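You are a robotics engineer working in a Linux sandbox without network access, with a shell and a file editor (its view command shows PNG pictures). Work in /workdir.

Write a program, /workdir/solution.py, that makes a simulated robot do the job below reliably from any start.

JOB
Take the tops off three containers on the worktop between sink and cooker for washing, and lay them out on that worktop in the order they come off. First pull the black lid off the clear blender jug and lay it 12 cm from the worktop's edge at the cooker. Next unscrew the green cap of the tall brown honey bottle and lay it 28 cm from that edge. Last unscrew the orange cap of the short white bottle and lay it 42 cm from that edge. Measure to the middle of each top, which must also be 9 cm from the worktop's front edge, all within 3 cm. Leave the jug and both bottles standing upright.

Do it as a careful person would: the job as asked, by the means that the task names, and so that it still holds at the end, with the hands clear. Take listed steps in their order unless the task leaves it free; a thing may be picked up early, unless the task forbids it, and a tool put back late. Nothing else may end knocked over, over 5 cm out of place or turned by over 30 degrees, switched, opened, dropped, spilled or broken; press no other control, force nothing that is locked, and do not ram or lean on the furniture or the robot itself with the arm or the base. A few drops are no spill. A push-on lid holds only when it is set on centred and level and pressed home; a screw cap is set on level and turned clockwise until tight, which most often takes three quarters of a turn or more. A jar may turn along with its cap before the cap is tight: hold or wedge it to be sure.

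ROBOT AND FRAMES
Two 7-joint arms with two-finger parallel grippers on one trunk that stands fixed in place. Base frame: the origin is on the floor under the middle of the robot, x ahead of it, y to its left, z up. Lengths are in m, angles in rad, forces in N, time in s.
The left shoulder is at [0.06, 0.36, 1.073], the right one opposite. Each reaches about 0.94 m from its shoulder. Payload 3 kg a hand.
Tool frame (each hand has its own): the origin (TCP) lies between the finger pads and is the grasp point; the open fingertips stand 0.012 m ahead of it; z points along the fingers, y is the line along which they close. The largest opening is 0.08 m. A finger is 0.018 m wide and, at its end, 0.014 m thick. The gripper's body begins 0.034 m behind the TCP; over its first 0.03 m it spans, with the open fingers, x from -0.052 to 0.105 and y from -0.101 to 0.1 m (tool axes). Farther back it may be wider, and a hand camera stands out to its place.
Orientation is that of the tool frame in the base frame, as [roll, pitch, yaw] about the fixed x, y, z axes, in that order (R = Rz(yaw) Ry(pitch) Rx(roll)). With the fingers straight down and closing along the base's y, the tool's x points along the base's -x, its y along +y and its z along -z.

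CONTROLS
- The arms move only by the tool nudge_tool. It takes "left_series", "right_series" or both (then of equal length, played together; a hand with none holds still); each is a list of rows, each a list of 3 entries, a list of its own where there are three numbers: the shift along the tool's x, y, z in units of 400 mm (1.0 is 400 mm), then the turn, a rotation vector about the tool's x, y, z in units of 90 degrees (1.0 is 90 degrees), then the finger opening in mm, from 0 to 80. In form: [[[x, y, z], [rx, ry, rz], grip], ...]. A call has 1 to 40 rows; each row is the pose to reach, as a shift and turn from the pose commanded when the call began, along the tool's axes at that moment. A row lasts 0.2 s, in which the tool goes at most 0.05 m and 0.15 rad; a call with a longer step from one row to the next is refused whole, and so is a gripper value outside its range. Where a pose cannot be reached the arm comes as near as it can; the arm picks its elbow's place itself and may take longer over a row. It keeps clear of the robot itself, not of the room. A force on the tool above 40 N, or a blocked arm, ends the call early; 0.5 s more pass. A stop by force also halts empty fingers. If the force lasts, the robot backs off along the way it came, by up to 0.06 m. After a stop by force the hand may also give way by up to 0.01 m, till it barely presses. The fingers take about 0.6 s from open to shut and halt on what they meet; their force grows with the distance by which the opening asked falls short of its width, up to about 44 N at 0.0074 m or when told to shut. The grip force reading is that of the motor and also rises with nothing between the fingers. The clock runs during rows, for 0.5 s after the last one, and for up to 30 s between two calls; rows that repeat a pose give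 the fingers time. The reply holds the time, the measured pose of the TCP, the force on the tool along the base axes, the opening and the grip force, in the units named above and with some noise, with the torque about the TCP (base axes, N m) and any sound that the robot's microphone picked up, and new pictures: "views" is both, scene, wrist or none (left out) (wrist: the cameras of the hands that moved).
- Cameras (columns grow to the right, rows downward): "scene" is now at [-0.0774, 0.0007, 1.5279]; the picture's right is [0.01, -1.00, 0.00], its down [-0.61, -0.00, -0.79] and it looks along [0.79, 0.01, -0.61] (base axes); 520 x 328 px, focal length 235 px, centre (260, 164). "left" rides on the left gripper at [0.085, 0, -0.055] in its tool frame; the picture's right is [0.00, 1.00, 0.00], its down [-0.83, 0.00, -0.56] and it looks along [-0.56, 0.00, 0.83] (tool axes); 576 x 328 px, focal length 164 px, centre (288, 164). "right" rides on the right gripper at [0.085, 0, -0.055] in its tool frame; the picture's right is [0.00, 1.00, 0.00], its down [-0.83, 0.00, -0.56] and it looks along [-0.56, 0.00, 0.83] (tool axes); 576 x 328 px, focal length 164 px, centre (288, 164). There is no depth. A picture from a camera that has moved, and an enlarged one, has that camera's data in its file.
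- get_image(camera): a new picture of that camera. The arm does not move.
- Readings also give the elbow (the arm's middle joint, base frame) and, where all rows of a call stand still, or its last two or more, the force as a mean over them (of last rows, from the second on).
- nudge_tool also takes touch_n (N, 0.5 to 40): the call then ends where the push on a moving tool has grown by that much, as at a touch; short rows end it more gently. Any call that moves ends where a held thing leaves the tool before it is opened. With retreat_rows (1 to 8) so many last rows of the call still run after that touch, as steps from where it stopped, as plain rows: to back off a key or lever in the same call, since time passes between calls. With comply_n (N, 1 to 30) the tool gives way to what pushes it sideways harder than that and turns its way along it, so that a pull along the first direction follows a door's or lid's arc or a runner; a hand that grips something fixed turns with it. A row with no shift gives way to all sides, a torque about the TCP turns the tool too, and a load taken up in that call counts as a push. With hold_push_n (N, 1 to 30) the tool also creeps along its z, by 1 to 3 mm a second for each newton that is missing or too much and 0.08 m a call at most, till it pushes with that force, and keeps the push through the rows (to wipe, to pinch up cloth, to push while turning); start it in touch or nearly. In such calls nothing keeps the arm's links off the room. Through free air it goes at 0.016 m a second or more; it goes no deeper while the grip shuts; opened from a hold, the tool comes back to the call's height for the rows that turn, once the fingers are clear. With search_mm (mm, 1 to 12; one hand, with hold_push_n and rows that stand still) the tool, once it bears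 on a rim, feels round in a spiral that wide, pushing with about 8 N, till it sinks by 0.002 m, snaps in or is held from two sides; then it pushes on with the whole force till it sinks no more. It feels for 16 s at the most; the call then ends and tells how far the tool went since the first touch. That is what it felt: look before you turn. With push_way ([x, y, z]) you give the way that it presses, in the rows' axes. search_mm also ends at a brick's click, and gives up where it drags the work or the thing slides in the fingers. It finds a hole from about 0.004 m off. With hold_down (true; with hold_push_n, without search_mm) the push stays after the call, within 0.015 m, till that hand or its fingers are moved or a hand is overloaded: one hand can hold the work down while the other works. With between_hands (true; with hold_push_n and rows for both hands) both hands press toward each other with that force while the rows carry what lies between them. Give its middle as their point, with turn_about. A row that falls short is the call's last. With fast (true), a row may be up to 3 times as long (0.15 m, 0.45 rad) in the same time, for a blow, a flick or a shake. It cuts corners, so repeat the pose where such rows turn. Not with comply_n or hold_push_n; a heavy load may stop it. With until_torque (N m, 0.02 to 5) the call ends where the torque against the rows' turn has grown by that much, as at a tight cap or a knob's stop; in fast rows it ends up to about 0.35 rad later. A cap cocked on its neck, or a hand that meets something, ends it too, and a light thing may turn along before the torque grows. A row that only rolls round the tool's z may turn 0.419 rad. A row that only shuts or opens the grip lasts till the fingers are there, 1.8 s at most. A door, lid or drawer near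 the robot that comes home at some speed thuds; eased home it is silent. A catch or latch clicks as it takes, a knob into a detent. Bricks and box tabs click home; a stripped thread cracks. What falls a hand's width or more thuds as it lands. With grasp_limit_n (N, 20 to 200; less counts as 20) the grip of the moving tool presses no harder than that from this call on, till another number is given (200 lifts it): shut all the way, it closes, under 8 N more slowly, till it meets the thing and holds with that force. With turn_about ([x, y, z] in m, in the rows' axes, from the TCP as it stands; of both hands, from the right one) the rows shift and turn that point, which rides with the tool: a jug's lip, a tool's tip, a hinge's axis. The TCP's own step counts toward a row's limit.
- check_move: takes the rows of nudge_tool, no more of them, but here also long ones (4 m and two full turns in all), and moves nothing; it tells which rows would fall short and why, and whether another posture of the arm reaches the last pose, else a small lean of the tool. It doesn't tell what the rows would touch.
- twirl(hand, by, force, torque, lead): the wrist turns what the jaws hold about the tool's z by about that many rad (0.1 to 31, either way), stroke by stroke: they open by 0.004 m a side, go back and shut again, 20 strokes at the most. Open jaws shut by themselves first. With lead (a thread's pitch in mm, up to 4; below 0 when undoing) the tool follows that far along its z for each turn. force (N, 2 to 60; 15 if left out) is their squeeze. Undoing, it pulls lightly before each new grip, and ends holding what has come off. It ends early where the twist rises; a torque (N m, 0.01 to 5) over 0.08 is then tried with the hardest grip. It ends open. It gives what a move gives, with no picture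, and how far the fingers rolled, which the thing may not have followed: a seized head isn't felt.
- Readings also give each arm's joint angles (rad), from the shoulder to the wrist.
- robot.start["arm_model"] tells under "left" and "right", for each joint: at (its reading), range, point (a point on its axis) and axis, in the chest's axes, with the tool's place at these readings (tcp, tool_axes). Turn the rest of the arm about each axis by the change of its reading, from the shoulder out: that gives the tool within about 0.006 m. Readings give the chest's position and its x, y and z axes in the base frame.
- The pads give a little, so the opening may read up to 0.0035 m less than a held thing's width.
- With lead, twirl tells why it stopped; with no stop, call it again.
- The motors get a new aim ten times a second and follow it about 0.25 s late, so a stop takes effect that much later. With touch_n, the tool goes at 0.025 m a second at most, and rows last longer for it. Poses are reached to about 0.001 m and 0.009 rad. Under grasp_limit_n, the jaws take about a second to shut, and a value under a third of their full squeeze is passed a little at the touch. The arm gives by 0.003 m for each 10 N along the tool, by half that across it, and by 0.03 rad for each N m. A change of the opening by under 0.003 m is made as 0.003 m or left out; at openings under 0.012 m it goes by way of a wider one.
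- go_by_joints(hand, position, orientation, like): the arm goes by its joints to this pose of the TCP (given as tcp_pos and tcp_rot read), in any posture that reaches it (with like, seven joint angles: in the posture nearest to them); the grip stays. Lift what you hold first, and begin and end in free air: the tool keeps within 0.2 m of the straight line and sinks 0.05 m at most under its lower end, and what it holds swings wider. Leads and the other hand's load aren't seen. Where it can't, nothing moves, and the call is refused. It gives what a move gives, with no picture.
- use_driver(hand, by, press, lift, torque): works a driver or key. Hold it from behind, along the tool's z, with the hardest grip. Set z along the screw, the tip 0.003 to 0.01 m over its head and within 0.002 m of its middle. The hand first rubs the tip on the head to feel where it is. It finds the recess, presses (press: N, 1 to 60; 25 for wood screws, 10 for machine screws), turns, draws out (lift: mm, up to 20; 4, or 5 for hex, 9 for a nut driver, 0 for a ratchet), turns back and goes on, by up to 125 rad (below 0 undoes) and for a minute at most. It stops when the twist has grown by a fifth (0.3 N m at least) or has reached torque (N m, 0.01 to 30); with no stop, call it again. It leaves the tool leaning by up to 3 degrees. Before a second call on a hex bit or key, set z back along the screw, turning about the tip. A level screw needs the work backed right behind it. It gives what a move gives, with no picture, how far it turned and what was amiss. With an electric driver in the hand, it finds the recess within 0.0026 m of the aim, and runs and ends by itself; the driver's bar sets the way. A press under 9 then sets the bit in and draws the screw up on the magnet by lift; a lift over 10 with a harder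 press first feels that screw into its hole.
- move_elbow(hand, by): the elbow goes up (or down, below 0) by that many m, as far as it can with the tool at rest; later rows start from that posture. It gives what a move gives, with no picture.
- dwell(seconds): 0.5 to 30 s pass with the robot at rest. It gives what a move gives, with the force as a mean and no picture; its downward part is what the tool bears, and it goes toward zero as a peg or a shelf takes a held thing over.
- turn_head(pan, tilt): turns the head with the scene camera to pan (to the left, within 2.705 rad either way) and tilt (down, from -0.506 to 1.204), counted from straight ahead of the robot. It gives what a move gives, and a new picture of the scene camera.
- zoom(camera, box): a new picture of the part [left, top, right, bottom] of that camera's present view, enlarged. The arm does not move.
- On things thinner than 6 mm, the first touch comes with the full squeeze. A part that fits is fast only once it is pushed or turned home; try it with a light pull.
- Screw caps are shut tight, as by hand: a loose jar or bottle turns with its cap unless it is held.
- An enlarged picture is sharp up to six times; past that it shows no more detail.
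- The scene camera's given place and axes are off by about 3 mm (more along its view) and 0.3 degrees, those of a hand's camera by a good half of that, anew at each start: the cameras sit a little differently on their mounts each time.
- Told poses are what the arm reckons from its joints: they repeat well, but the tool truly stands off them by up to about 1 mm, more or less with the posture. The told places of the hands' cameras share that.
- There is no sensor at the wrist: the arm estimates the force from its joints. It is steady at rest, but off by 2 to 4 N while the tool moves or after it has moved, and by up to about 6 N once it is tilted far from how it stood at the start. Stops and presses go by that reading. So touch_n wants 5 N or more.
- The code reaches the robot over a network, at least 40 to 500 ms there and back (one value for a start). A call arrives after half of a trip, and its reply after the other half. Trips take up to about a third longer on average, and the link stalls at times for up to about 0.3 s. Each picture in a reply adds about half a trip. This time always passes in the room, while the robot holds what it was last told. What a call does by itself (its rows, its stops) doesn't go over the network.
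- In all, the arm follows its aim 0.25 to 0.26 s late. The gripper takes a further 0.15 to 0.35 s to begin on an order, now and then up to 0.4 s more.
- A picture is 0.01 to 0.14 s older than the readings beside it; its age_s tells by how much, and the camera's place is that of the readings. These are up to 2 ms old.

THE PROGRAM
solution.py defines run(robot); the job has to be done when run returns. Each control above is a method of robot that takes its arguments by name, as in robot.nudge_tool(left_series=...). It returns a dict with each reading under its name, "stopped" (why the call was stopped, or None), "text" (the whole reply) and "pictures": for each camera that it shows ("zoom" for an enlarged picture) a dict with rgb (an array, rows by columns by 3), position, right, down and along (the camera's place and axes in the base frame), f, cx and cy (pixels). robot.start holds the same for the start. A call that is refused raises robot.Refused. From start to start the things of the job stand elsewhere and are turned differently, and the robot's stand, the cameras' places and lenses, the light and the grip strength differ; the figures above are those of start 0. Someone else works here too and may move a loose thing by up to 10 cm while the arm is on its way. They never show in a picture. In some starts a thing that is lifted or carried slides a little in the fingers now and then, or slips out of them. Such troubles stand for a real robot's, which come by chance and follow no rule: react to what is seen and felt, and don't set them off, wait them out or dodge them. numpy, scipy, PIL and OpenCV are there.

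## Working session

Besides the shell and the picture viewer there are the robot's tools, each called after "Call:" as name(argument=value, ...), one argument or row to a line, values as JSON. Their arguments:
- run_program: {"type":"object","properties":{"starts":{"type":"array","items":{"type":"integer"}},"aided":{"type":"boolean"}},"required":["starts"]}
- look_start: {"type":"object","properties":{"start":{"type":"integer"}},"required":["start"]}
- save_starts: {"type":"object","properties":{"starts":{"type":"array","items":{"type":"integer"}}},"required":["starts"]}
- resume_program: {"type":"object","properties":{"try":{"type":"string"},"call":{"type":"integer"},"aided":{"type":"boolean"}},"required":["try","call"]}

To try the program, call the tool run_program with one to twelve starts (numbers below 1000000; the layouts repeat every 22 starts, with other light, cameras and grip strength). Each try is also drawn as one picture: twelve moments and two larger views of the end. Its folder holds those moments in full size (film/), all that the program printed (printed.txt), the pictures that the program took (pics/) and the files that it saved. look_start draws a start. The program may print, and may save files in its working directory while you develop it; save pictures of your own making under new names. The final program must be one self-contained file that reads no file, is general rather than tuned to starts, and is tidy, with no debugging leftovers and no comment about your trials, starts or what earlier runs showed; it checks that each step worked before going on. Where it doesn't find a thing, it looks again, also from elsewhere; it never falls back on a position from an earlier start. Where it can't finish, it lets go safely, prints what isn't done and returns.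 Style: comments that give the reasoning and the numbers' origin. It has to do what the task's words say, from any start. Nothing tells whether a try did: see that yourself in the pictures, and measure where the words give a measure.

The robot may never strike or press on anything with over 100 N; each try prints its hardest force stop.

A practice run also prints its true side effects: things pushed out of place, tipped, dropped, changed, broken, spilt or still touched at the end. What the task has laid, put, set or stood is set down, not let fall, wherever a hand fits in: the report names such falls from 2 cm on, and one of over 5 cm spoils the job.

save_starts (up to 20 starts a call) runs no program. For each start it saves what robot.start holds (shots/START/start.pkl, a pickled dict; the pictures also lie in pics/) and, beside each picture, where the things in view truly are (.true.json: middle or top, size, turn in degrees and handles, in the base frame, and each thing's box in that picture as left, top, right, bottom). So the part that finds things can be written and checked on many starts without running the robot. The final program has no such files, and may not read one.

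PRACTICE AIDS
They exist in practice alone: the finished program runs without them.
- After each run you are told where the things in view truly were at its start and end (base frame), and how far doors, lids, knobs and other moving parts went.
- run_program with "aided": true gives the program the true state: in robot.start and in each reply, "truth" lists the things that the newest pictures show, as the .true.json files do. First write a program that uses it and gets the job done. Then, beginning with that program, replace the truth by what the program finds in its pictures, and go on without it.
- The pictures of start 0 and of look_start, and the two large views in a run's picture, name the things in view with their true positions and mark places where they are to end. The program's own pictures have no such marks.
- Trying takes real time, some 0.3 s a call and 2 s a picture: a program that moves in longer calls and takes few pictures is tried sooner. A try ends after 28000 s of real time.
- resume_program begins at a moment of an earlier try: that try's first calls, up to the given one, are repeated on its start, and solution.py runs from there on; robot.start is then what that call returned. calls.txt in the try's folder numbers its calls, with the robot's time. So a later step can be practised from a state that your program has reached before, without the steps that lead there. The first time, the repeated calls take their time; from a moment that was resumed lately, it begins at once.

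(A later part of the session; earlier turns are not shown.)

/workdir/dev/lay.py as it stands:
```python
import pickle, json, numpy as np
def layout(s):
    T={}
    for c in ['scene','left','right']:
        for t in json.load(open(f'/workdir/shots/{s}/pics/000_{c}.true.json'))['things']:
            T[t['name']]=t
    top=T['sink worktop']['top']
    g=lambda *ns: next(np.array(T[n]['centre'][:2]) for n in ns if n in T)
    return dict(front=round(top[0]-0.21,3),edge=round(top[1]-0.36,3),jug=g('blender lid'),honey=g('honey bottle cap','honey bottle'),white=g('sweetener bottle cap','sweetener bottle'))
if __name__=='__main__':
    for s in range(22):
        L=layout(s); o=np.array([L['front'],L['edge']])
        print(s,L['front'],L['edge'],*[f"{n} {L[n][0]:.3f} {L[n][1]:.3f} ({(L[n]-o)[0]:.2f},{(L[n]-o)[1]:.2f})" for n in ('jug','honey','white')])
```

```bash
cd /workdir && cat src/e_job.py; cat dev/hook.py; cat dev/sum.py; cat dev/tp.py
```

```text
# ----------------------------------------------------------------------------------- the job

class Job:
    def __init__(self, robot):
        readings = dict(robot.start)
        self.robot = robot
        self.left, self.right = Arm(robot, "left", readings), Arm(robot, "right", readings)
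        self.containers = {kind: Thing(kind.closed) for kind in (JUG, HONEY, WHITE)}
        self.tops, self.homes = {}, {}
        self.things = list(self.containers.values())     # all that stands on the worktop
        self.planner = None

    # Looking.

    def head_view(self, tilt=0.55):
        """The head's enlarged view of the space that the arms reach at the worktop's height."""
        reply = self.left.call("turn_head", pan=0.0, tilt=tilt)
        space = np.array([(0.7, -0.45, 0.9), (0.7, 0.45, 0.9), (0.48, 0, 0.88), (0.95, 0, 1.17)])
        return View(reply["pictures"]["scene"], "scene").enlarged(self.robot, space)

    def find_corner(self):
        """Find the worktop's front corner at the cooker: roughly with the head, starting from
        the jug, which stands near it; then closely with the hand."""
        for tilt in (0.55, 0.7, 0.4):
            view = self.head_view(tilt)
            x, y = view.find(JUG.closed, (0.85, 0.0), (0.3, 0.5))[0]
            front = view.granite_edge(0, (x - 0.45, x - 0.05), (y, y + 0.4), (x - 0.12, y + 0.15))
            side = front and view.granite_edge(1, (y - 0.4, y + 0.05), (front + 0.02, front + 0.18),
                                               (front + 0.08, y + 0.1))
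            if not side:
                continue
            self.right.swing(pose((front - 0.08, side + 0.1), HIGH, 0.2, 40 * DEG))
            close, granite = self.right.view(), (front + 0.08, side + 0.15)
            corner = (
                close.granite_edge(0, (front - 0.04, front + 0.04), (side + 0.03, side + 0.35), granite),
                close.granite_edge(1, (side - 0.04, side + 0.04), (front + 0.02, front + 0.18), granite))
            if None not in corner:
                self.planner = Planner(np.array(corner), self.things)
                self.notice(view)
                self.notice(close)
                return
            self.right.park()
        raise Stuck("the worktop's edges were not found")

    def notice(self, view, things=None):
        """Update the things' places from a view; return those that it shows."""
        size, seen = np.array(WORKTOP_SIZE), []
        for thing in things or self.things:
            # A thing is sought where it was; then, with more proof as it may just be hidden
            # there, as far off as someone may have moved it, or if it is lost, everywhere.
            areas = [(self.planner.corner + size / 2, size / 2 + 0.02, 1.2)]
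            if thing.doubt < np.inf:
                areas = [(thing.spot, 0.13, 1.4)]
            if thing.spot is not None:
                areas.insert(0, (thing.spot, 0.025, 1.0))
            for centre, half, proof in areas:
                spot, fit = view.find(thing.form, centre, half)
                doubt = view.doubt(raised(spot, thing.form.outline[-1][1]))
                if fit >= proof * thing.form.least_fit and doubt < view.worst_doubt:
                    if doubt < 1.3 * thing.doubt or distance(spot, thing.spot) > doubt + thing.doubt:
                        thing.spot, thing.doubt = spot, doubt
                    seen.append(thing)
                    break
        return seen

    def look(self, arm, target):
        """Look at all things, and closely at one, with a hand; tell whether that one is seen."""
        view = arm.view()
        seen = self.notice(view)
        if target.spot is not None and target.form.outline[0][0] < 0.03:
            about = raised(grid(target.spot, 0.045, 0.09), target.form.outline[-1][1])
            seen += self.notice(view.enlarged(self.robot, about), [target])
        return target in seen

    def search_for(self, thing):
        """Look for a thing afresh: with the head, and with each hand from two places."""
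        last_known = thing.spot, thing.doubt
        thing.doubt = np.inf
        self.left.park()
        self.right.park()
        self.notice(self.head_view())
        views = [(self.left, -0.06, 0.52), (self.right, -0.06, 0.12),
                 (self.left, 0.1, 0.42), (self.right, 0.1, 0.26)]
        if thing.spot is not None:
            views.sort(key=lambda view: distance(self.planner.corner + view[1:], thing.spot))
        for arm, *spot in views:
            self.other(arm).park()
            arm.swing(pose(self.planner.corner + spot, HIGH, 0.0, 42 * DEG))
            if self.look(arm, thing):
                return
        thing.spot, thing.doubt = last_known
        raise Stuck(f"the {thing.form.name} is not to be seen upright on the worktop")

    def spots(self):
        return np.array([thing.spot for thing in self.things])

    def unchanged(self, arm, target, planned):
        """Look; tell whether the target is seen, and all stands within 0.01 of where planned."""
        if not self.look(arm, target):
            target.doubt = np.inf
            return False
        return distance(self.spots(), planned).max() < 0.01

    def make_sure_of(self, thing):
        if thing.doubt == np.inf:
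            self.search_for(thing)

    # Moving.

    def other(self, arm):
        return self.right if arm is self.left else self.left

    def let_go(self, arm):
        """Open the hand and raise it clear of everything."""
        arm.grip(80)
        arm.move(*self.planner.retreat(arm).way[1:], speed=0.12)

    def set_down(self, arm, thing, goal, way_up):
        """Lower the load from just over the goal till it stands, let go, look at it and leave."""
        floor = pose(goal, thing.form.grip_z - 0.006, *arm.aim[3:])
        # A touch too high up is only the force reading's wander, unless it comes again.
        if not arm.feel(floor, 0.012) and arm.aim[2] > floor[2] + 0.011:
            arm.feel(floor, 0.012)
        arm.grip(80)
        thing.spot, thing.doubt = goal, np.inf
        arm.move(way_up[0], speed=0.08)
        self.look(arm, thing)
        arm.move(*way_up[1:])

    def take_off(self, kind):
        """Book a container as open; return its top."""
        container = self.containers[kind]
        container.form = kind.opened
        self.tops[kind] = Thing(kind.top, container.spot)
        return self.tops[kind]

    def carry(self, thing, goal):
        """Try once to carry a thing, or the jug's lid, to the goal."""
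        form = JUG.top if thing.form is JUG.closed else thing.form
        for arm in sorted((self.left, self.right),
                          key=lambda arm: distance([thing.spot, goal], arm.shoulder).max()):
            self.other(arm).park()
            plan = self.planner.carry(arm, self.other(arm), thing, form, goal)
            if plan.gap > LEAST_GAP:
                break
        else:
            raise Stuck(f"there is no room to carry the {form.name}")
        high, hover, grip, lifted, via, over, *way_up = plan.way
        planned = self.spots()

        def aimed(planned_pose):
            return np.r_[planned_pose[:2] + thing.spot - grip[:2], planned_pose[2:]]

        arm.swing(high, plan.posture)
        if not self.unchanged(arm, thing, planned):
            return
        if arm.move(aimed(hover), speed=0.15) and self.unchanged(arm, thing, planned):
            if arm.feel(aimed(grip)):
                arm.grip(0)
        if not arm.holds(form.grip_width):
            self.let_go(arm)
            self.unchanged(arm, thing, planned)
            return

        self.homes.setdefault(thing, thing.spot)
        load = thing if form is thing.form else self.take_off(JUG)
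        if load not in self.things:
            self.things.append(load)
        if (arm.move(aimed(lifted), speed=0.04) and arm.holds(form.grip_width)
                and arm.move(via, over, speed=0.12) and arm.holds(form.grip_width)):
            self.set_down(arm, load, goal, way_up)
        else:
            self.recover(arm, load)

    def recover(self, arm, load):
        """After a carry was stopped: put down what is still held, and look where it is."""
        if arm.holds(load.form.grip_width):
            arm.feel(pose(arm.aim[:2], load.form.grip_z - 0.006, *arm.aim[3:]))
        load.spot, load.doubt = arm.aim[:2], np.inf
        self.let_go(arm)
        self.look(arm, load)

    def bring(self, thing, goal, within):
        """Carry a thing until it is seen at the goal."""
        for _ in range(TRIES):
            self.make_sure_of(thing)
            if distance(thing.spot, goal) < within:
                return
            self.carry(thing, goal)
        raise Stuck(f"the {thing.form.name} did not get to its place")

    # Opening.

    def pull_lid(self):
        jug = self.containers[JUG]
        for _ in range(TRIES):
            self.make_sure_of(jug)
            self.carry(jug, self.planner.goal(JUG))
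            if jug.form is JUG.opened:
                return
        raise Stuck("the lid did not come off")

    def open_bottle(self, kind):
        """Get the bottle to where both hands can work, unscrew it and lay down the cap."""
        bottle, turner, holder = self.containers[kind], self.left, self.right
        for _ in range(2 * TRIES):
            self.make_sure_of(bottle)
            holder.park()
            _, turning, holding = self.planner.opening(turner, holder, bottle, kind, True)
            gap = min(turning.gap, holding.gap)
            if gap < 3 * LEAST_GAP:
                spot, *plans = self.planner.opening(turner, holder, bottle, kind, False)
                if min(plan.gap for plan in plans) > max(gap + LEAST_GAP, LEAST_GAP):
                    self.carry(bottle, spot)
                    continue
            if gap < LEAST_GAP:
                raise Stuck(f"there is no room to open the {kind.closed.name}")
            if self.unscrew(kind, turning, holding):
                return self.lay_cap(kind)
        raise Stuck(f"the {kind.top.name} did not come off")

    def unscrew(self, kind, turning, holding):
        """Hold the bottle and turn its cap off; tell whether the turning hand has it."""
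        bottle, turner, holder = self.containers[kind], self.left, self.right
        high, hover, start, end = turning.way
        rest, abreast, near, hold = holding.way
        planned = self.spots()

        def aimed(planned_pose):
            return np.r_[planned_pose[:2] + bottle.spot - start[:2], planned_pose[2:]]

        turner.swing(high, turning.posture)
        if not self.unchanged(turner, bottle, planned):
            return False
        holder.swing(rest, holding.posture)
        came_off = False
        if (turner.move(aimed(hover), speed=0.15) and self.unchanged(turner, bottle, planned)
                and holder.move(abreast, aimed(near), speed=0.15)
                and self.unchanged(turner, bottle, planned) and holder.feel(aimed(hold))):
            holder.grip(0)
            # The grip has centred the bottle between its fingers, so look once more.
            bottle.doubt *= 2
            if holder.holds(kind.hold_width) and self.unchanged(turner, bottle, planned):
                turner.grip(52)
                came_off = turner.feel(aimed(start)) and self.turn_cap(kind, end[3] - start[3])
        if came_off:
            self.take_off(kind)
            turner.move(shifted(turner.aim, up=0.03), speed=0.05)
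        else:
            self.let_go(turner)
        holder.grip(80)
        came_in = np.linalg.norm(holder.aim[:3] - rest[:3]) > 0.01
        if came_in:
            holder.move(shifted(holder.aim, 0.07), speed=0.08)
            holder.move(abreast, rest)
        holder.aside = True
        return came_off

    def turn_cap(self, kind, stroke):
        """Turn the cap anticlockwise, grip by grip, till it lifts freely; tell whether it did."""
        turner, start = self.left, self.left.aim
        for count in range(1, 25):
            turner.grip(0)
            if not (turner.holds(kind.top.grip_width) and self.right.holds(kind.hold_width)):
                break
            # The cap rises 0.003 a turn; a cap that does not follow must not be left behind.
            end = start + (0, 0, min(0.003 * count * stroke / (2 * np.pi), 0.003), stroke, 0)
            if not turner.move(end):
                break
            # No cap comes off in less than three quarters of a turn.
            if count * stroke > 1.5 * np.pi:
                if turner.feel(shifted(end, up=0.012), 0.012):
                    return turner.holds(kind.top.grip_width)
                turner.move(end)
            turner.grip(52)
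            turner.move(end - (0, 0, 0, stroke, 0))
        return False

    def lay_cap(self, kind):
        arm, top, goal = self.left, self.tops[kind], self.planner.goal(kind)
        plan = self.planner.lay(arm, self.right, kind.top, goal)
        _, via, over, *way_up = plan.way
        self.things.append(top)
        if (arm.holds(kind.top.grip_width) and plan.gap > 0 and arm.move(via, over, speed=0.15)
                and arm.holds(kind.top.grip_width)):
            self.set_down(arm, top, goal, way_up)
        else:
            self.recover(arm, top)

    def run(self):
        self.left.park()
        self.right.park()
        self.find_corner()
        self.left.swing(pose(self.planner.corner + (-0.06, 0.52), HIGH, 0.0, 42 * DEG))
        self.notice(self.left.view())
        for thing in self.things:
            self.make_sure_of(thing)
        for kind, container in self.containers.items():
            if kind is JUG:
                self.pull_lid()
            else:
                self.open_bottle(kind)
            self.bring(self.tops[kind], self.planner.goal(kind), 0.012)
            if kind is not JUG and container in self.homes:
                self.bring(container, self.homes[container], 0.02)


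def run(robot):
    job = Job(robot)
    try:
        job.run()
    except (Stuck, robot.Refused) as reason:
        print(f"Not done: {reason}.")

# ---- dev hook
import builtins, pickle, time as _time
_log = open('log.txt', 'a')
def log(*a): builtins.print(*a, file=_log); _log.flush()
TRUE = {}
NAMES = {'jug':'blender lid','lid':'blender lid','open jug':'blender jug','honey bottle':'honey bottle cap','open honey bottle':'honey bottle','green cap':'honey bottle cap','white bottle':'sweetener bottle cap','open white bottle':'sweetener bottle','orange cap':'sweetener bottle cap'}
def _f(v, n): return ' '.join(f'%.{n}f' % x for x in v)
def _truth(r):
    for t in r.get('truth') or []:
        if 'centre' in t and 'yaw' in t:
            o = TRUE.get(t['name'])
            if o is None or np.abs(np.subtract(o['centre'], t['centre'])).max() > 0.004 or abs(o['tilt'] - t['tilt']) > 3: log('      TRUE', t['name'], t['centre'], t['yaw'], t['tilt'])
        TRUE[t['name']] = t
def _true_xy(form):
    t = TRUE.get(NAMES[form.name])
    if t is None: return None
    c = np.array(t['centre'][:2])
    if form.name == 'open jug': c = c - 0.027 * np.array([np.cos(t['yaw'] * DEG), np.sin(t['yaw'] * DEG)])
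    return c
_call = Arm.call; _n = [0]
def call(self, control, **a):
    t = _time.time()
    try: r = _call(self, control, **a)
    except Exception as e: log('REFUSED', control, e); raise
    _truth(r); h = self.side; L = self.readings
    if control not in ('get_image', 'turn_head'):
        rows = a.get(h + '_series', [])
        log(f"{L['clock']:6.1f} {h[0]} {control[:5]}{len(rows):2d}{'T' if 'touch_n' in a else ' '} p={_f(L[h+'_tcp_pos'],4)} F={_f(L[h+'_ft_force'],0)} oF={_f(L[('left' if h=='right' else 'right')+'_ft_force'],0)} w={L[h+'_gripper_width']} g={L[h+'_grasp_force']} q={_f(L[h+'_joint angles'],2)}", (r['stopped'] or '')[:150], *[l for l in r['text'].split('\n') if 'sound' in l.lower() or 'heard' in l.lower()])
        if control == 'go_by_joints' and np.abs(self.q - a['like']).max() > 0.05: log('      POSTURE wanted', _f(a['like'], 2))
    return r
Arm.call = call
_vinit = View.__init__; SAVED = []
def vinit(self, picture, camera, mount_error=(0, 0, 0), white=None):
    _vinit(self, picture, camera, mount_error, white); self.picture = picture; self.zoomed = white is not None
View.__init__ = vinit
_notice = Job.notice
def notice(self, view, things=None):
    before = [(t.form, t.spot, t.doubt) for t in self.things]
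    seen = _notice(self, view, things); out = []
    for t, b in zip(self.things, before):
        if things and t not in things: continue
        c = _true_xy(t.form); sc = view.find(t.form, t.spot, 0.01)[1] if t.spot is not None else 0
        e = '?' if t.spot is None else _f(t.spot, 3) if c is None else _f((t.spot - c) * 1000, 0)
        out.append(f"{t.form.name}{'*' if t.spot is not b[1] else '' if t in seen else '-'}[{e}|{sc:.2f}|{t.doubt*1000:.0f}]")
    log('      see', view.camera[0] + ('Z' if view.zoomed else ''), *out)
    if TRUE and SAVE: SAVED.append(dict(picture=view.picture, camera=view.camera, mount=view.mount_error, white=view.white, zoomed=view.zoomed, corner=self.planner.corner, things=[(t.form.name, _true_xy(t.form), TRUE.get(NAMES[t.form.name])) for t in self.things]))
    return seen
Job.notice = notice
def _wrap(cls, name, show):
    f = getattr(cls, name)
    def g(self, *a, **k):
        t = _time.time(); r = f(self, *a, **k); log('   PLAN', name, show(r), f'{_time.time()-t:.0f}s'); return r
    setattr(cls, name, g)
_p = lambda p: f"gap={p.gap*1000:.0f} at={_f(p.way[2][:3],3)} yaw={p.way[2][3]/DEG:.0f} pitch={p.way[2][4]/DEG:.0f}"
for _k in ('carry', 'lay', 'retreat'): _wrap(Planner, _k, _p)
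_wrap(Planner, 'opening', lambda r: _p(r[1]) + ' | ' + _p(r[2]))
def _trace(name):
    f = getattr(Job, name)
    def g(self, *a, **k):
        log('==', name, *[x.form.name if isinstance(x, Thing) else x.closed.name if isinstance(x, Container) else x.side if isinstance(x, Arm) else '' for x in a]); return f(self, *a, **k)
    setattr(Job, name, g)
for _k in ('carry', 'unscrew', 'lay_cap', 'recover', 'search_for', 'let_go'): _trace(_k)
_pinit = Planner.__init__
def pinit(self, corner, things):
    _pinit(self, corner, things); t = TRUE.get('sink worktop')
    log('   corner', _f(corner, 4), '' if t is None else _f((corner - t['top'][:2] + (0.21, 0.36)) * 1000, 0))
Planner.__init__ = pinit
_run = run
def run(robot):
    _truth(robot.start)
    try: _run(robot)
    finally:
        if SAVED: pickle.dump(SAVED, open('views.pkl', 'wb'))
import sys,re,glob
# short digest of a dev log: everything unusual
for d in sys.argv[1:]:
  for d in sorted(glob.glob(f'/workdir/runs/{d}_*')):
    print('#####',d.split('/')[-1]); out=[]
    for l in open(d+'/log.txt'):
        l=l.rstrip()
        if l.startswith('=='): out.append('\n'+l.replace(' bottle','').strip())
        elif 'corner' in l: out.append(l.strip())
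        elif 'PLAN' in l: out.append(l.split()[1][0].upper()+'/'.join(re.findall(r'gap=(-?\d+)',l)))
        elif 'REFUSED' in l: out.append(l.strip())
        elif 'stopped' in l and 'as much as' not in l: out.append('{'+l[:9]+l[l.index('stopped')+8:][:120]+'}')
        elif 'sound' in l or 'heard' in l: out.append('{'+l[:9]+l[-60:]+'}')
        elif ' see ' in l:
            for n,a,b in re.findall(r'([a-z ]+)\*\[(-?\d+) (-?\d+)\|',l):
                if max(abs(int(a)),abs(int(b)))>(25 if 'see s' in l else 8): out.append(f'<{n.strip()} {a},{b}>')
    print(' '.join(out).replace('\n== ','; '))
import sys,pickle,time; sys.path.insert(0,'/workdir/dev')
exec(''.join(open(f'/workdir/src/{f}.py').read() for f in ('a_head','c_arm','d_plan')).replace('gaps[0].min())','gaps[0].min(),gaps[0].argmin(),cost[0])').replace('    gap: float ','    gap: float\n    why: int\n    cost: float #'))
from lay import layout
np.set_printoptions(precision=2,suppress=True,linewidth=220)
class A:
    def __init__(s,st,side):
        s.model=ArmModel(st,side); s.park()
    def park(s):
        i=s.model.inward; s.aim=pose((0.42,-0.48*i),0.43,0.0,40*DEG); s.q=s.model.reach(FROM_ABOVE[None],s.aim[None],30)[0][0]
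    def run(s,q,way):
        s.q=list(s.model.follow(q[None],np.array(way)[:,None]))[0][-1,0]; s.aim=way[-1]
def job(s,L,verbose=True):
    st=pickle.load(open(f'/workdir/shots/{s}/start.pkl','rb')); l,r=A(st,'left'),A(st,'right')
    T=[Thing(c.closed,L[n].copy()) for c,n in ((JUG,'jug'),(HONEY,'honey'),(WHITE,'white'))]
    P=Planner(np.array([L['front'],L['edge']]),T); out=[]; gaps=[]
    def note(tag,p,ang=True):
        gaps.append(p.gap); out.append(f"{tag} {p.gap*1000:.0f}"+(f"<{p.why}>" if p.gap<0.0125 else '')+(f"[{p.way[2,3]/DEG:.0f},{p.way[2,4]/DEG:.0f}]" if ang else ''))
    def carry(t,g,tag):
        p=P.carry(l,r,t,t.form,g); note(tag,p); l.run(p.posture,p.way); t.spot=g
    T[0].form=JUG.closed
    jug=T[0]; 
    p=P.carry(r,l,jug,JUG.top,P.goal(JUG)); note('lid',p); jug.form=JUG.opened; T.append(Thing(JUG.top,P.goal(JUG))); r.park()
    for b,c in ((T[1],HONEY),(T[2],WHITE)):
        home=b.spot; out.append('|')
        spot,pt,ph=P.opening(l,r,b,c,True)
        if min(pt.gap,ph.gap)<0.012:
            spot,pt,ph=P.opening(l,r,b,c,False); carry(b,spot,'go'); out.append(f"@{(spot-P.corner)[0]:.2f},{(spot-P.corner)[1]:.2f}")
        note('t',pt,False); note('h',ph); l.run(pt.posture,list(pt.way)+[shifted(pt.way[-1],up=0.04)]); r.q=ph.posture; b.form=c.opened
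        p=P.lay(l,r,c.top,P.goal(c)); note('lay',p); l.run(l.q,p.way); T.append(Thing(c.top,P.goal(c)))
        if b.spot is not home: carry(b,home,'back')
    return min(gaps),' '.join(out)
if __name__=='__main__':
    for s in map(int,sys.argv[1:]):
        L=layout(s%22)
        if s>=22:
            rg=np.random.default_rng(s); c=np.array([L['front'],L['edge']]); goals=[c+(0.09,d) for d in (0.12,0.28,0.42)]
            while True:
                n=['jug','honey','white'][rg.integers(3)]; a=rg.uniform(0,7); p=L[n]+rg.uniform(0.05,0.1)*np.array([np.cos(a),np.sin(a)]); d=p-c
                r=dict(jug=0.074,honey=0.033,white=0.026)
                if 0.03<d[0]<0.42-r[n] and 0.08<d[1]<0.69 and all(distance(p,L[m])>r[n]+r[m]+0.025 for m in r if m!=n) and all(distance(p,g)>r[n]+x for g,x in zip(goals,(0.1,0.05,0.05))) and min(distance(p,(0.06,0.36)),distance(p,(0.06,-0.36)))<0.93: break
            L[n]=p; print('   moved',n,d,end=' ')
        t=time.time(); g,o=job(s%22,L); print(s,f'{g*1000:.0f}',o,f'{time.time()-t:.0f}s',flush=True)
```

```bash
cd /workdir && python dev/sum.py 012; awk '$1+0>165 && $1+0<215 || /see|==|PLAN|TRUE/' runs/012_start13/log.txt | cut -c1-260 | sed -n '30,140p'
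```

```text
##### 012_start10
corner 0.5704 -0.3378 0 2 ; carry jug C17 ; carry jug C17 O-8337/-4737 O24/26 ; carry honey C37 O40/31 ; unscrew honey ; lay_cap honey L28 ; carry open honey C40 O-6419/-28 O40/15 ; carry white C37 O40/15 ; unscrew white ; lay_cap white L30 ; carry open white C28
##### 012_start11
corner 0.6223 -0.3323 2 8 <see r jug 8,9> <white bottle 2,19> ; carry jug C18 <honey bottle 0,11> ; carry jug C18 <honey bottle 0,10> <honey bottle 2,13> O-8420/-3987 O8/10 ; carry honey C40 O-8723/-3702 O15/11 ; carry honey C40 O15/10 O15/10 ; unscrew honey ; lay_cap honey L28 ; carry open honey C39 O-13/31 O40/15 ; carry white C40 O40/15 ; unscrew white ; lay_cap white L30 ; carry open white C40
##### 012_start12
corner 0.5727 -0.3377 3 2 <white bottle 6,9> ; carry jug C17 O-7370/-53 O24/26 ; carry honey C15 O40/29 ; unscrew honey ; lay_cap honey L28 <lid -1,12> ; carry open honey C11 ; carry open honey C12 O40/15 ; unscrew white ; lay_cap white L30 ; carry orange cap C15
##### 012_start13
corner 0.5703 -0.3385 0 1 ; carry jug C17 O-7050/-2244 O24/26 ; carry honey C40 O40/30 ; unscrew honey ; lay_cap honey L28 { 186.3 l in row 1 (left hand): the force on the tool passed its limit at 40 N (the readings are from after the stop); the command} <lid 10,10> ; carry open honey C40 ; carry open honey C40 O40/15 ; unscrew white ; lay_cap white L30
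##### 012_start14
corner 0.5693 -0.2860 -1 4 ; carry jug C17 O20/-38 O12/28 ; carry honey C40 O17/28 ; unscrew honey ; lay_cap honey L28 ; carry open honey C40 O-18/15 O15/27 ; carry white C40 O15/28 ; unscrew white ; lay_cap white L30 ; carry open white C40
##### 012_start7
corner 0.6205 -0.3383 0 2 ; carry jug C18 O-13/29 O24/27 ; carry honey C40 O40/29 ; unscrew honey ; lay_cap honey L28 ; carry open honey C40 ; let_go left R40 ; carry open honey C40 O-2126/-1490 O17/25 ; carry white C27 O18/25 ; unscrew white ; lay_cap white L24 ; carry open white C27
##### 012_start8
corner 0.5724 -0.3878 2 2 ; carry jug C17 O-7200/-34 O24/26 ; carry honey C2 C14 O40/31 ; unscrew honey ; lay_cap honey L28 <lid 4,-12> ; carry open honey C9 O-8469/-11842 O40/15 ; carry white C40 O40/15 ; unscrew white ; lay_cap white L30 ; carry open white C40
##### 012_start9
corner 0.5203 -0.3391 0 1 ; carry jug C17 O-6137/-58 O40/25 ; carry honey C20 O40/28 ; unscrew honey ; lay_cap honey L28 ; carry open honey C14 O40/15 ; unscrew white ; lay_cap white L30 <lid 6,32>
      TRUE teaspoon [0.696, -0.154, 0.716] 1.0 0
      TRUE fork [0.717, 0.084, 0.714] 0.0 0
      TRUE fork [0.717, 0.131, 0.714] -2.0 0
      TRUE teaspoon [0.696, -0.19, 0.716] 1.0 0
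      TRUE teaspoon [0.696, -0.154, 0.716] 1.0 0
      TRUE fork [0.717, 0.084, 0.714] 0.0 0
      TRUE fork [0.717, 0.131, 0.714] -2.0 0
      TRUE teaspoon [0.696, -0.19, 0.716] 1.0 0
      TRUE teaspoon [0.696, -0.154, 0.716] 1.0 0
      TRUE fork [0.717, 0.084, 0.714] 0.0 0
      TRUE teaspoon [0.696, -0.19, 0.716] 1.0 0
      TRUE teaspoon [0.696, -0.154, 0.716] 1.0 0
      see r open jug-[-0 -0|0.04|3] honey bottle-[-2 1|0.00|8] white bottle-[1 -1|0.00|5] lid*[-0 -1|0.60|3]
   PLAN opening gap=-7050 at=0.933 0.179 1.113 yaw=-12 pitch=90 | gap=-2244 at=0.859 0.162 0.985 yaw=13 pitch=0 5s
   PLAN opening gap=24 at=0.651 0.143 1.113 yaw=-8 pitch=90 | gap=26 at=0.578 0.121 0.985 yaw=17 pitch=0 4s
== carry honey bottle 
   PLAN carry gap=40 at=0.933 0.179 1.111 yaw=12 pitch=28 2s
      TRUE soap dispenser [1.065, 0.32, 0.968] -50.0 0
      see l open jug-[-0 -0|0.11|3] honey bottle*[0 -0|0.99|3] white bottle-[1 -1|0.00|5] lid-[-0 -1|0.00|3]
      see lZ honey bottle*[0 -0|1.00|3]
      see l open jug-[-0 -0|0.00|3] honey bottle*[-0 -0|1.00|3] white bottle-[1 -1|0.00|5] lid-[-0 -1|0.00|3]
      see lZ honey bottle*[0 -0|1.00|3]
      TRUE honey bottle [0.935, 0.178, 1.015] 126.0 0
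      TRUE honey bottle cap [0.935, 0.178, 1.117] 126.0 0
      TRUE honey bottle [0.651, 0.143, 1.016] 125.0 0
      TRUE honey bottle cap [0.651, 0.143, 1.118] 125.0 0
      TRUE honey bottle [0.651, 0.143, 1.007] 125.0 0
      TRUE honey bottle cap [0.651, 0.143, 1.109] 125.0 0
      see l open jug-[-0 -0|0.33|3] honey bottle*[0 0|1.00|3] white bottle*[1 0|0.99|4] lid[-0 -1|0.42|3]
      see lZ honey bottle*[0 0|1.00|3]
   PLAN opening gap=40 at=0.651 0.143 1.113 yaw=-21 pitch=90 | gap=30 at=0.575 0.138 0.985 yaw=4 pitch=0 1s
== unscrew honey bottle  
      see l open jug-[-0 -0|0.00|3] honey bottle*[-0 -0|0.99|3] white bottle*[1 -0|0.99|4] lid-[-0 -1|0.08|3]
      see lZ honey bottle*[-0 -0|1.00|3]
      see l open jug-[-0 -0|0.00|3] honey bottle*[-1 0|0.95|4] white bottle*[0 0|0.97|3] lid-[-0 -1|0.18|3]
      see lZ honey bottle*[0 -0|0.94|3]
      see l open jug-[-0 -0|0.00|3] honey bottle*[-1 0|0.96|4] white bottle*[0 1|0.93|3] lid-[-0 -1|0.23|3]
      see lZ honey bottle*[-0 -0|0.95|3]
      see l open jug-[-0 -0|0.00|3] honey bottle*[-1 0|0.98|4] white bottle*[0 1|0.94|3] lid-[-0 -1|0.22|3]
      see lZ honey bottle*[-0 -0|0.97|3]
 166.9 l nudge 7  p=0.6505 0.1397 1.1157 F=0 0 -1 oF=3 3 0 w=0.0349 g=39.3 q=0.38 0.23 -0.03 1.65 0.01 1.26 -2.28 
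      TRUE honey bottle cap [0.651, 0.14, 1.123] 65.0 0
 169.0 l nudge 6T p=0.6508 0.1397 1.1269 F=-1 0 -1 oF=3 3 0 w=0.0349 g=39.6 q=0.38 0.23 -0.03 1.63 0.01 1.29 -2.28 
      TRUE honey bottle cap [0.651, 0.14, 1.154] 65.0 0
 170.7 l nudge 4  p=0.6510 0.1398 1.1578 F=-1 1 -1 oF=2 3 1 w=0.0349 g=38.9 q=0.38 0.22 -0.03 1.55 0.01 1.37 -2.28 
 172.3 r nudge 2  p=0.6450 0.1423 0.9853 F=3 3 0 oF=-1 1 -1 w=0.08 g=0.0 q=1.14 0.67 -0.35 1.71 -2.09 0.92 -0.52 
 174.1 r nudge 5  p=0.5754 0.1371 0.9853 F=4 2 0 oF=-1 -0 -1 w=0.08 g=0.1 q=1.23 0.55 -0.32 1.92 -2.06 1.04 -0.50 
 178.4 r nudge17  p=0.5299 -0.3805 1.2799 F=2 3 1 oF=0 1 -0 w=0.08 g=0.1 q=0.75 -0.93 -0.75 2.53 -2.58 0.37 -1.12 
== lay_cap honey bottle
   PLAN lay gap=28 at=0.660 -0.059 0.926 yaw=49 pitch=90 1s
      TRUE honey bottle cap [0.661, -0.058, 0.922] 80.0 0
 182.7 l nudge13  p=0.6605 -0.0586 0.9260 F=-2 1 0 oF=2 2 1 w=0.0347 g=38.7 q=0.59 0.72 0.02 1.38 -0.01 1.04 -1.68 
      TRUE honey bottle cap [0.661, -0.058, 0.909] 80.0 0
 185.0 l nudge 7T p=0.6608 -0.0586 0.9126 F=-1 1 5 oF=2 2 1 w=0.0347 g=38.6 q=0.59 0.74 0.02 1.38 -0.01 1.02 -1.68 
 186.3 l nudge 2  p=0.6607 -0.0587 0.9127 F=-1 1 1 oF=2 2 1 w=0.0405 g=0.1 q=0.59 0.74 0.02 1.38 -0.02 1.02 -1.68 stopped in row 1 (left hand): the force on the tool passed its limit at 40 N (the readings are from after the stop); the commanded pose is now the
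 188.0 l nudge 4  p=0.6605 -0.0588 0.9738 F=0 -0 -0 oF=2 2 1 w=0.0796 g=0.0 q=0.59 0.67 0.03 1.33 -0.02 1.14 -1.68 
      see l open jug-[-0 -0|0.05|3] open honey bottle-[1 -2|0.00|3] white bottle-[0 1|0.00|3] lid*[10 10|0.47|7] green cap*[-1 -1|0.93|3]
      see lZ green cap*[-0 -1|0.90|3]
 191.6 l nudge 8  p=0.5497 0.0186 1.2524 F=-1 0 -1 oF=2 2 1 w=0.0796 g=0.1 q=0.55 0.14 0.07 1.42 -0.01 1.58 -1.68 
== carry open honey bottle 
   PLAN carry gap=40 at=0.651 0.140 1.111 yaw=10 pitch=30 1s
 195.5 l go_by 0  p=0.5953 0.1302 1.2504 F=-1 -0 3 oF=2 3 1 w=0.0796 g=0.0 q=0.50 -0.28 -0.02 2.20 -1.16 0.61 -1.70 
      see l open jug-[-0 -0|0.26|3] open honey bottle*[2 -0|0.80|3] white bottle*[1 -1|0.99|4] lid*[2 -6|0.50|6] green cap-[-0 -1|0.00|3]
      see lZ open honey bottle*[2 -0|1.50|3]
== carry open honey bottle 
   PLAN carry gap=40 at=0.652 0.142 1.111 yaw=10 pitch=30 3s
 199.1 l go_by 0  p=0.5968 0.1315 1.2505 F=-2 -1 3 oF=1 3 1 w=0.0796 g=0.1 q=0.50 -0.28 -0.02 2.20 -1.16 0.61 -1.70 
      see l open jug-[-0 -0|0.19|3] open honey bottle*[2 -0|0.71|3] white bottle*[1 -0|1.00|4] lid*[2 -6|0.50|6] green cap-[-0 -1|0.00|3]
      see lZ open honey bottle*[2 -0|1.50|3]
 202.0 l nudge 4  p=0.6317 0.1382 1.1564 F=-3 -1 4 oF=1 2 1 w=0.0796 g=0.0 q=0.43 -0.11 -0.03 2.21 -1.44 0.50 -1.40 
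      see l open jug-[-0 -0|0.32|3] open honey bottle*[1 -0|1.29|3] white bottle*[1 -0|0.99|4] lid*[1 -6|0.52|7] green cap-[-0 -1|0.00|3]
      see lZ open honey bottle*[1 -0|1.50|3]
 206.0 l nudge10T p=0.6508 0.1413 1.1109 F=-3 -0 3 oF=1 2 1 w=0.0796 g=0.1 q=0.41 0.00 -0.04 2.18 -1.59 0.47 -1.25 
 208.1 l nudge 2  p=0.6508 0.1413 1.1108 F=-2 -0 3 oF=1 2 1 w=0.0296 g=39.2 q=0.41 0.00 -0.04 2.18 -1.59 0.47 -1.25 
      TRUE honey bottle [0.651, 0.142, 1.016] 126.0 0
 209.3 l nudge 2  p=0.6511 0.1416 1.1205 F=-2 -2 -0 oF=1 2 1 w=0.0296 g=39.0 q=0.41 -0.01 -0.04 2.17 -1.55 0.47 -1.29 
      TRUE honey bottle [0.935, 0.179, 1.017] 126.0 0
 213.3 l nudge16  p=0.9358 0.1784 1.1215 F=-2 -2 -0 oF=2 2 2 w=0.0296 g=39.3 q=0.15 0.83 0.10 1.03 -1.02 0.44 -2.03 
      TRUE honey bottle [0.935, 0.178, 1.007] 126.0 0
      see l open jug-[-0 -0|0.11|3] open honey bottle*[0 -0|1.28|3] white bottle-[1 -0|0.00|4] lid-[1 -6|0.00|7] green cap-[-0 -1|0.00|3]
      see lZ open honey bottle*[0 -0|1.50|3]
   PLAN opening gap=40 at=0.736 0.212 1.018 yaw=-12 pitch=90 | gap=15 at=0.662 0.195 0.957 yaw=13 pitch=0 4s
== unscrew white bottle  
      see l open jug-[-0 -0|0.00|3] open honey bottle-[0 -0|0.00|3] white bottle*[1 -1|1.00|3] lid*[-2 -8|0.51|8] green cap[-0 -1|0.99|3]
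      see lZ white bottle*[0 -1|1.00|3]
      see l open jug-[-0 -0|0.00|3] open honey bottle-[0 -0|0.00|3] white bottle*[-1 0|0.96|4] lid-[-2 -8|0.00|8] green cap[-0 -1|0.94|3]
      see lZ white bottle*[-0 -0|0.96|3]
      see l open jug-[-0 -0|0.00|3] open honey bottle-[0 -0|0.00|3] white bottle*[-2 0|0.98|4] lid-[-2 -8|0.00|8] green cap[-0 -1|0.78|3]
      see lZ white bottle*[-0 -0|0.97|3]
      see l open jug-[-0 -0|0.00|3] open honey bottle-[0 -0|0.00|3] white bottle*[-1 -0|0.99|3] lid-[-2 -8|0.00|8] green cap[-0 -1|0.75|3]
      see lZ white bottle*[0 -0|0.99|3]
      TRUE sweetener bottle cap [0.735, 0.21, 1.027] 178.0 0
      TRUE sweetener bottle cap [0.735, 0.209, 1.056] 178.0 0
== lay_cap white bottle
   PLAN lay gap=30 at=0.660 0.081 0.926 yaw=19 pitch=90 1s
      TRUE sweetener bottle cap [0.66, 0.081, 0.92] 159.0 0
      TRUE sweetener bottle cap [0.66, 0.081, 0.908] 159.0 0
      see l open jug-[-0 -0|0.00|3] open honey bottle-[0 -0|0.00|3] open white bottle-[0 -0|0.00|3] lid-[-2 -8|0.24|8] green cap[-0 -1|0.91|3] orange cap*[-0 1|0.89|3]
      see lZ orange cap*[0 1|0.94|3]
```

```bash
cd /workdir && echo '--- 12'; awk '/== lay_cap white/{f=1} f' runs/012_start12/log.txt | grep -v 'fork\|spoon' | cut -c1-250 | head -32; echo '--- 7'; awk '/== carry open honey/{f=1} f' runs/012_start7/log.txt | grep -v 'fork\|spoon' | cut -c1-290 | head -28; echo '--- 11';  grep -v 'fork\|spoon' runs/012_start11/log.txt | grep 'see\|corner\|==' | cut -c1-250 | head -32
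```

```text
--- 12
== lay_cap white bottle
   PLAN lay gap=30 at=0.663 0.082 0.926 yaw=49 pitch=90 1s
      TRUE sweetener bottle cap [0.663, 0.083, 0.92] -92.0 0
 295.9 l nudge11  p=0.6625 0.0824 0.9265 F=-1 1 0 oF=1 -2 2 w=0.0347 g=42.3 q=0.41 0.50 0.03 1.75 -0.02 0.89 -1.85 
      TRUE sweetener bottle cap [0.663, 0.083, 0.908] -92.0 0
 298.3 l nudge 7T p=0.6624 0.0823 0.9141 F=-1 -2 1 oF=0 -1 1 w=0.0347 g=42.8 q=0.41 0.52 0.03 1.75 -0.02 0.87 -1.85 stopped in row 7 (left hand): the force on the tool changed by as much as was asked; the commanded pose now lies on the row's line, as
      TRUE sweetener bottle cap [0.65, 0.095, 0.908] -91.0 0
 299.9 l nudge 2  p=0.6625 0.0823 0.9139 F=-1 -1 0 oF=0 -0 1 w=0.08 g=0.2 q=0.41 0.52 0.03 1.75 -0.02 0.87 -1.84 
 301.4 l nudge 4  p=0.6629 0.0827 0.9706 F=-2 -1 -0 oF=0 -1 1 w=0.08 g=0.1 q=0.40 0.45 0.04 1.72 -0.02 0.98 -1.84 
      see l open jug-[1 -2|0.27|3] open honey bottle-[-0 1|0.00|3] open white bottle-[-0 1|0.00|4] lid-[-7 -2|0.15|8] green cap-[1 -1|0.10|3] orange cap*[-1 -1|0.92|3]
      see lZ orange cap*[-1 -1|0.95|3]
 305.2 l nudge 8  p=0.5640 0.1278 1.2487 F=-2 -1 -1 oF=2 -1 1 w=0.08 g=0.1 q=0.37 -0.01 0.07 1.62 0.00 1.52 -1.86 
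== carry orange cap 
   PLAN carry gap=15 at=0.649 0.094 0.916 yaw=44 pitch=45 3s
 310.6 l go_by 0  p=0.6244 0.0708 1.2501 F=-1 -2 -0 oF=2 -2 -1 w=0.08 g=0.0 q=0.53 0.13 0.17 1.59 -0.81 1.39 -1.54 
      POSTURE wanted 0.62 0.13 0.07 1.59 -0.80 1.38 -1.54
      see l open jug-[1 -2|0.31|3] open honey bottle[-0 1|0.66|3] open white bottle-[-0 1|0.13|4] lid-[-7 -2|0.30|8] green cap[1 -1|0.99|3] orange cap*[-2 1|1.00|4]
      see lZ orange cap*[-2 1|1.00|4]
 314.0 l nudge10  p=0.6338 0.0817 0.9607 F=-1 -2 -2 oF=2 -2 1 w=0.08 g=0.1 q=0.57 0.38 0.04 1.94 -1.03 0.96 -1.08 
      see l open jug-[1 -2|0.00|3] open honey bottle-[-0 1|0.00|3] open white bottle-[-0 1|0.00|4] lid-[-7 -2|0.00|8] green cap-[1 -1|0.00|3] orange cap*[-0 -0|1.00|3]
      see lZ orange cap*[-0 -0|1.00|3]
 317.4 l nudge10T p=0.6501 0.0954 0.9166 F=-1 -2 1 oF=1 -3 2 w=0.08 g=0.1 q=0.55 0.47 0.02 1.92 -1.09 0.90 -1.03 
 319.6 l nudge 2  p=0.6500 0.0950 0.9162 F=0 -2 0 oF=1 -3 2 w=0.0347 g=43.1 q=0.55 0.47 0.02 1.92 -1.09 0.90 -1.03 
      TRUE sweetener bottle cap [0.649, 0.095, 0.919] -91.0 0
 320.7 l nudge 2  p=0.6499 0.0948 0.9267 F=-2 -3 -0 oF=1 -3 2 w=0.0347 g=43.0 q=0.55 0.45 0.02 1.92 -1.08 0.90 -1.04 
      TRUE sweetener bottle cap [0.662, 0.083, 0.918] -91.0 0
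 321.8 l nudge 2  p=0.6627 0.0827 0.9256 F=0 0 -1 oF=1 -4 1 w=0.0347 g=42.6 q=0.55 0.50 0.03 1.85 -1.06 0.92 -1.07 
      TRUE sweetener bottle cap [0.662, 0.083, 0.908] -91.0 0
 323.9 l nudge 7T p=0.6626 0.0826 0.9160 F=-1 -2 -1 oF=0 -2 2 w=0.0347 g=42.7 q=0.55 0.51 0.03 1.85 -1.07 0.92 -1.05 stopped in row 7 (left hand): the force on the tool changed by as much as was asked; the commanded pose now lies on the row's line, a
      TRUE sweetener bottle cap [0.655, 0.089, 0.908] -92.0 0
 325.6 l nudge 2  p=0.6627 0.0825 0.9161 F=-1 -2 -1 oF=0 -2 2 w=0.08 g=0.1 q=0.55 0.51 0.03 1.85 -1.07 0.92 -1.05 
 327.2 l nudge 4  p=0.6472 0.0680 0.9613 F=-0 -2 1 oF=1 -2 2 w=0.08 g=0.1 q=0.56 0.42 0.06 1.87 -1.02 0.97 -1.11 
--- 7
== carry open honey bottle 
   PLAN carry gap=40 at=0.719 0.150 1.111 yaw=36 pitch=70 1s
 173.2 l go_by 0  p=0.6761 0.1189 1.2503 F=-0 0 0 oF=-1 -0 4 w=0.0798 g=0.1 q=0.50 0.23 -0.05 1.37 -0.29 1.38 -2.03 
      POSTURE wanted 0.46 0.24 0.00 1.36 -0.31 1.39 -2.02
      see l open jug-[-1 -1|0.17|3] open honey bottle*[0 -0|1.27|3] white bottle*[0 1|0.77|4] lid-[-1 1|0.34|3] green cap[0 -0|0.99|3]
      see lZ open honey bottle*[0 -0|1.50|3]
 175.0 l nudge 4  p=0.6957 0.1448 1.1562 F=1 0 -0 oF=-1 -0 4 w=0.0798 g=0.2 q=0.45 0.24 -0.06 1.60 -0.30 1.13 -2.02 
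      see l open jug-[-1 -1|0.34|3] open honey bottle*[-1 -1|1.48|3] white bottle-[0 1|0.28|4] lid-[-1 1|0.29|3] green cap[0 -0|0.99|3]
      see lZ open honey bottle*[-1 -1|1.50|3]
== let_go left
 176.5 l nudge 2  p=0.6957 0.1449 1.1562 F=1 0 -0 oF=-1 -0 4 w=0.0798 g=0.1 q=0.45 0.24 -0.06 1.60 -0.30 1.14 -2.02 
   PLAN retreat gap=40 at=0.681 0.135 1.250 yaw=36 pitch=70 0s
 178.4 l nudge 5  p=0.6813 0.1345 1.2500 F=2 -0 -1 oF=-1 0 4 w=0.0798 g=0.0 q=0.47 0.23 -0.04 1.38 -0.29 1.37 -2.05 
      see l open jug-[-1 -1|0.21|3] open honey bottle*[-0 -1|1.20|3] white bottle*[1 0|1.00|4] lid-[-1 1|0.31|3] green cap[0 -0|1.00|3]
      see lZ open honey bottle*[-0 -0|1.50|3]
== carry open honey bottle 
   PLAN carry gap=40 at=0.712 0.157 1.111 yaw=28 pitch=69 1s
 180.8 l go_by 0  p=0.6851 0.1432 1.2508 F=0 -0 0 oF=-1 0 5 w=0.0798 g=0.2 q=0.21 0.18 0.23 1.46 -0.35 1.28 -2.17 
      see l open jug-[-1 -1|0.16|3] open honey bottle*[-0 -0|1.19|3] white bottle*[1 1|1.00|4] lid[-1 1|0.50|3] green cap[0 -0|0.99|3]
      see lZ open honey bottle*[-0 -0|1.50|3]
 182.6 l nudge 4  p=0.6940 0.1478 1.1565 F=1 2 -0 oF=-1 -0 5 w=0.0798 g=0.0 q=0.19 0.20 0.22 1.67 -0.38 1.06 -2.11 
      see l open jug-[-1 -1|0.31|3] open honey bottle*[-1 -1|1.47|3] white bottle*[0 1|0.68|4] lid[-1 1|0.44|3] green cap[0 -0|0.98|3]
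      see lZ open honey bottle*[-1 -1|1.50|3]
 185.6 l nudge10T p=0.7112 0.1560 1.1108 F=-1 2 1 oF=-0 0 5 w=0.0798 g=0.0 q=0.18 0.26 0.21 1.71 -0.41 0.96 -2.09 
 187.4 l nudge 2  p=0.7111 0.1561 1.1108 F=-1 2 1 oF=-1 0 5 w=0.029 g=39.2 q=0.18 0.26 0.21 1.71 -0.41 0.96 -2.09 
      TRUE honey bottle [0.712, 0.157, 1.016] 44.0 0
 188.4 l nudge 2  p=0.7109 0.1563 1.1205 F=1 0 -2 oF=-1 0 4 w=0.029 g=39.2 q=0.18 0.26 0.21 1.69 -0.40 0.99 -2.10 
      TRUE honey bottle [0.783, 0.167, 1.016] 44.0 0
--- 11
   corner 0.6223 -0.3323 2 8
      see sZ jug*[-5 4|0.70|35] honey bottle*[-7 3|0.91|38] white bottle*[-1 3|0.94|21]
      see r jug*[8 9|0.43|9] honey bottle-[-7 3|0.00|38] white bottle*[2 19|0.91|8]
      see l jug*[-1 0|0.42|10] honey bottle*[-4 1|0.58|8] white bottle*[1 -0|1.00|4]
== carry jug 
      see r jug*[1 2|0.94|3] honey bottle*[0 11|0.82|8] white bottle[1 -0|0.67|4]
== carry jug 
      see r jug*[1 2|0.94|3] honey bottle*[0 10|0.79|7] white bottle[1 -0|0.63|4]
      see r jug*[3 3|0.75|3] honey bottle*[2 13|0.74|8] white bottle-[1 -0|0.00|4]
      see r open jug-[3 3|0.30|3] honey bottle-[2 13|0.00|8] white bottle-[1 -0|0.00|4] lid*[5 3|0.70|3]
== carry honey bottle 
      see l open jug-[3 3|0.00|3] honey bottle*[-0 0|1.00|3] white bottle-[1 -0|0.00|4] lid-[5 3|0.00|3]
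      see lZ honey bottle*[0 0|1.00|3]
== carry honey bottle 
      see l open jug-[3 3|0.20|3] honey bottle*[-0 1|0.99|3] white bottle-[1 -0|0.00|4] lid-[5 3|0.00|3]
      see lZ honey bottle*[-0 0|1.00|3]
      see l open jug-[3 3|0.16|3] honey bottle*[-0 0|1.00|3] white bottle-[1 -0|0.00|4] lid-[5 3|0.00|3]
      see lZ honey bottle*[-0 0|1.00|3]
      see l open jug-[3 3|0.35|3] honey bottle*[1 -0|1.00|3] white bottle-[1 -0|0.00|4] lid[5 3|0.42|3]
      see lZ honey bottle*[1 -0|1.00|3]
== unscrew honey bottle  
      see l open jug-[3 3|0.00|3] honey bottle*[0 0|0.99|3] white bottle*[-0 -0|1.00|4] lid-[5 3|0.00|3]
      see lZ honey bottle*[0 -0|1.00|3]
      see l open jug-[3 3|0.00|3] honey bottle*[-1 0|0.90|4] white bottle*[-1 -1|0.97|4] lid-[5 3|0.00|3]
      see lZ honey bottle*[0 -1|0.90|4]
      see l open jug-[3 3|0.00|3] honey bottle*[-1 0|0.90|4] white bottle*[-1 -1|0.96|4] lid-[5 3|0.00|3]
      see lZ honey bottle*[0 -0|0.92|3]
      see l open jug-[3 3|0.00|3] honey bottle*[-1 -0|0.94|4] white bottle*[-1 -1|0.96|4] lid-[5 3|0.00|3]
      see lZ honey bottle*[0 -1|0.85|3]
== lay_cap honey bottle
      see l open jug-[3 3|0.37|3] open honey bottle-[0 -2|0.00|3] white bottle-[-1 -1|0.00|4] lid-[5 3|0.12|3] green cap*[1 1|0.97|3]
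      see lZ green cap*[1 1|0.99|3]
```

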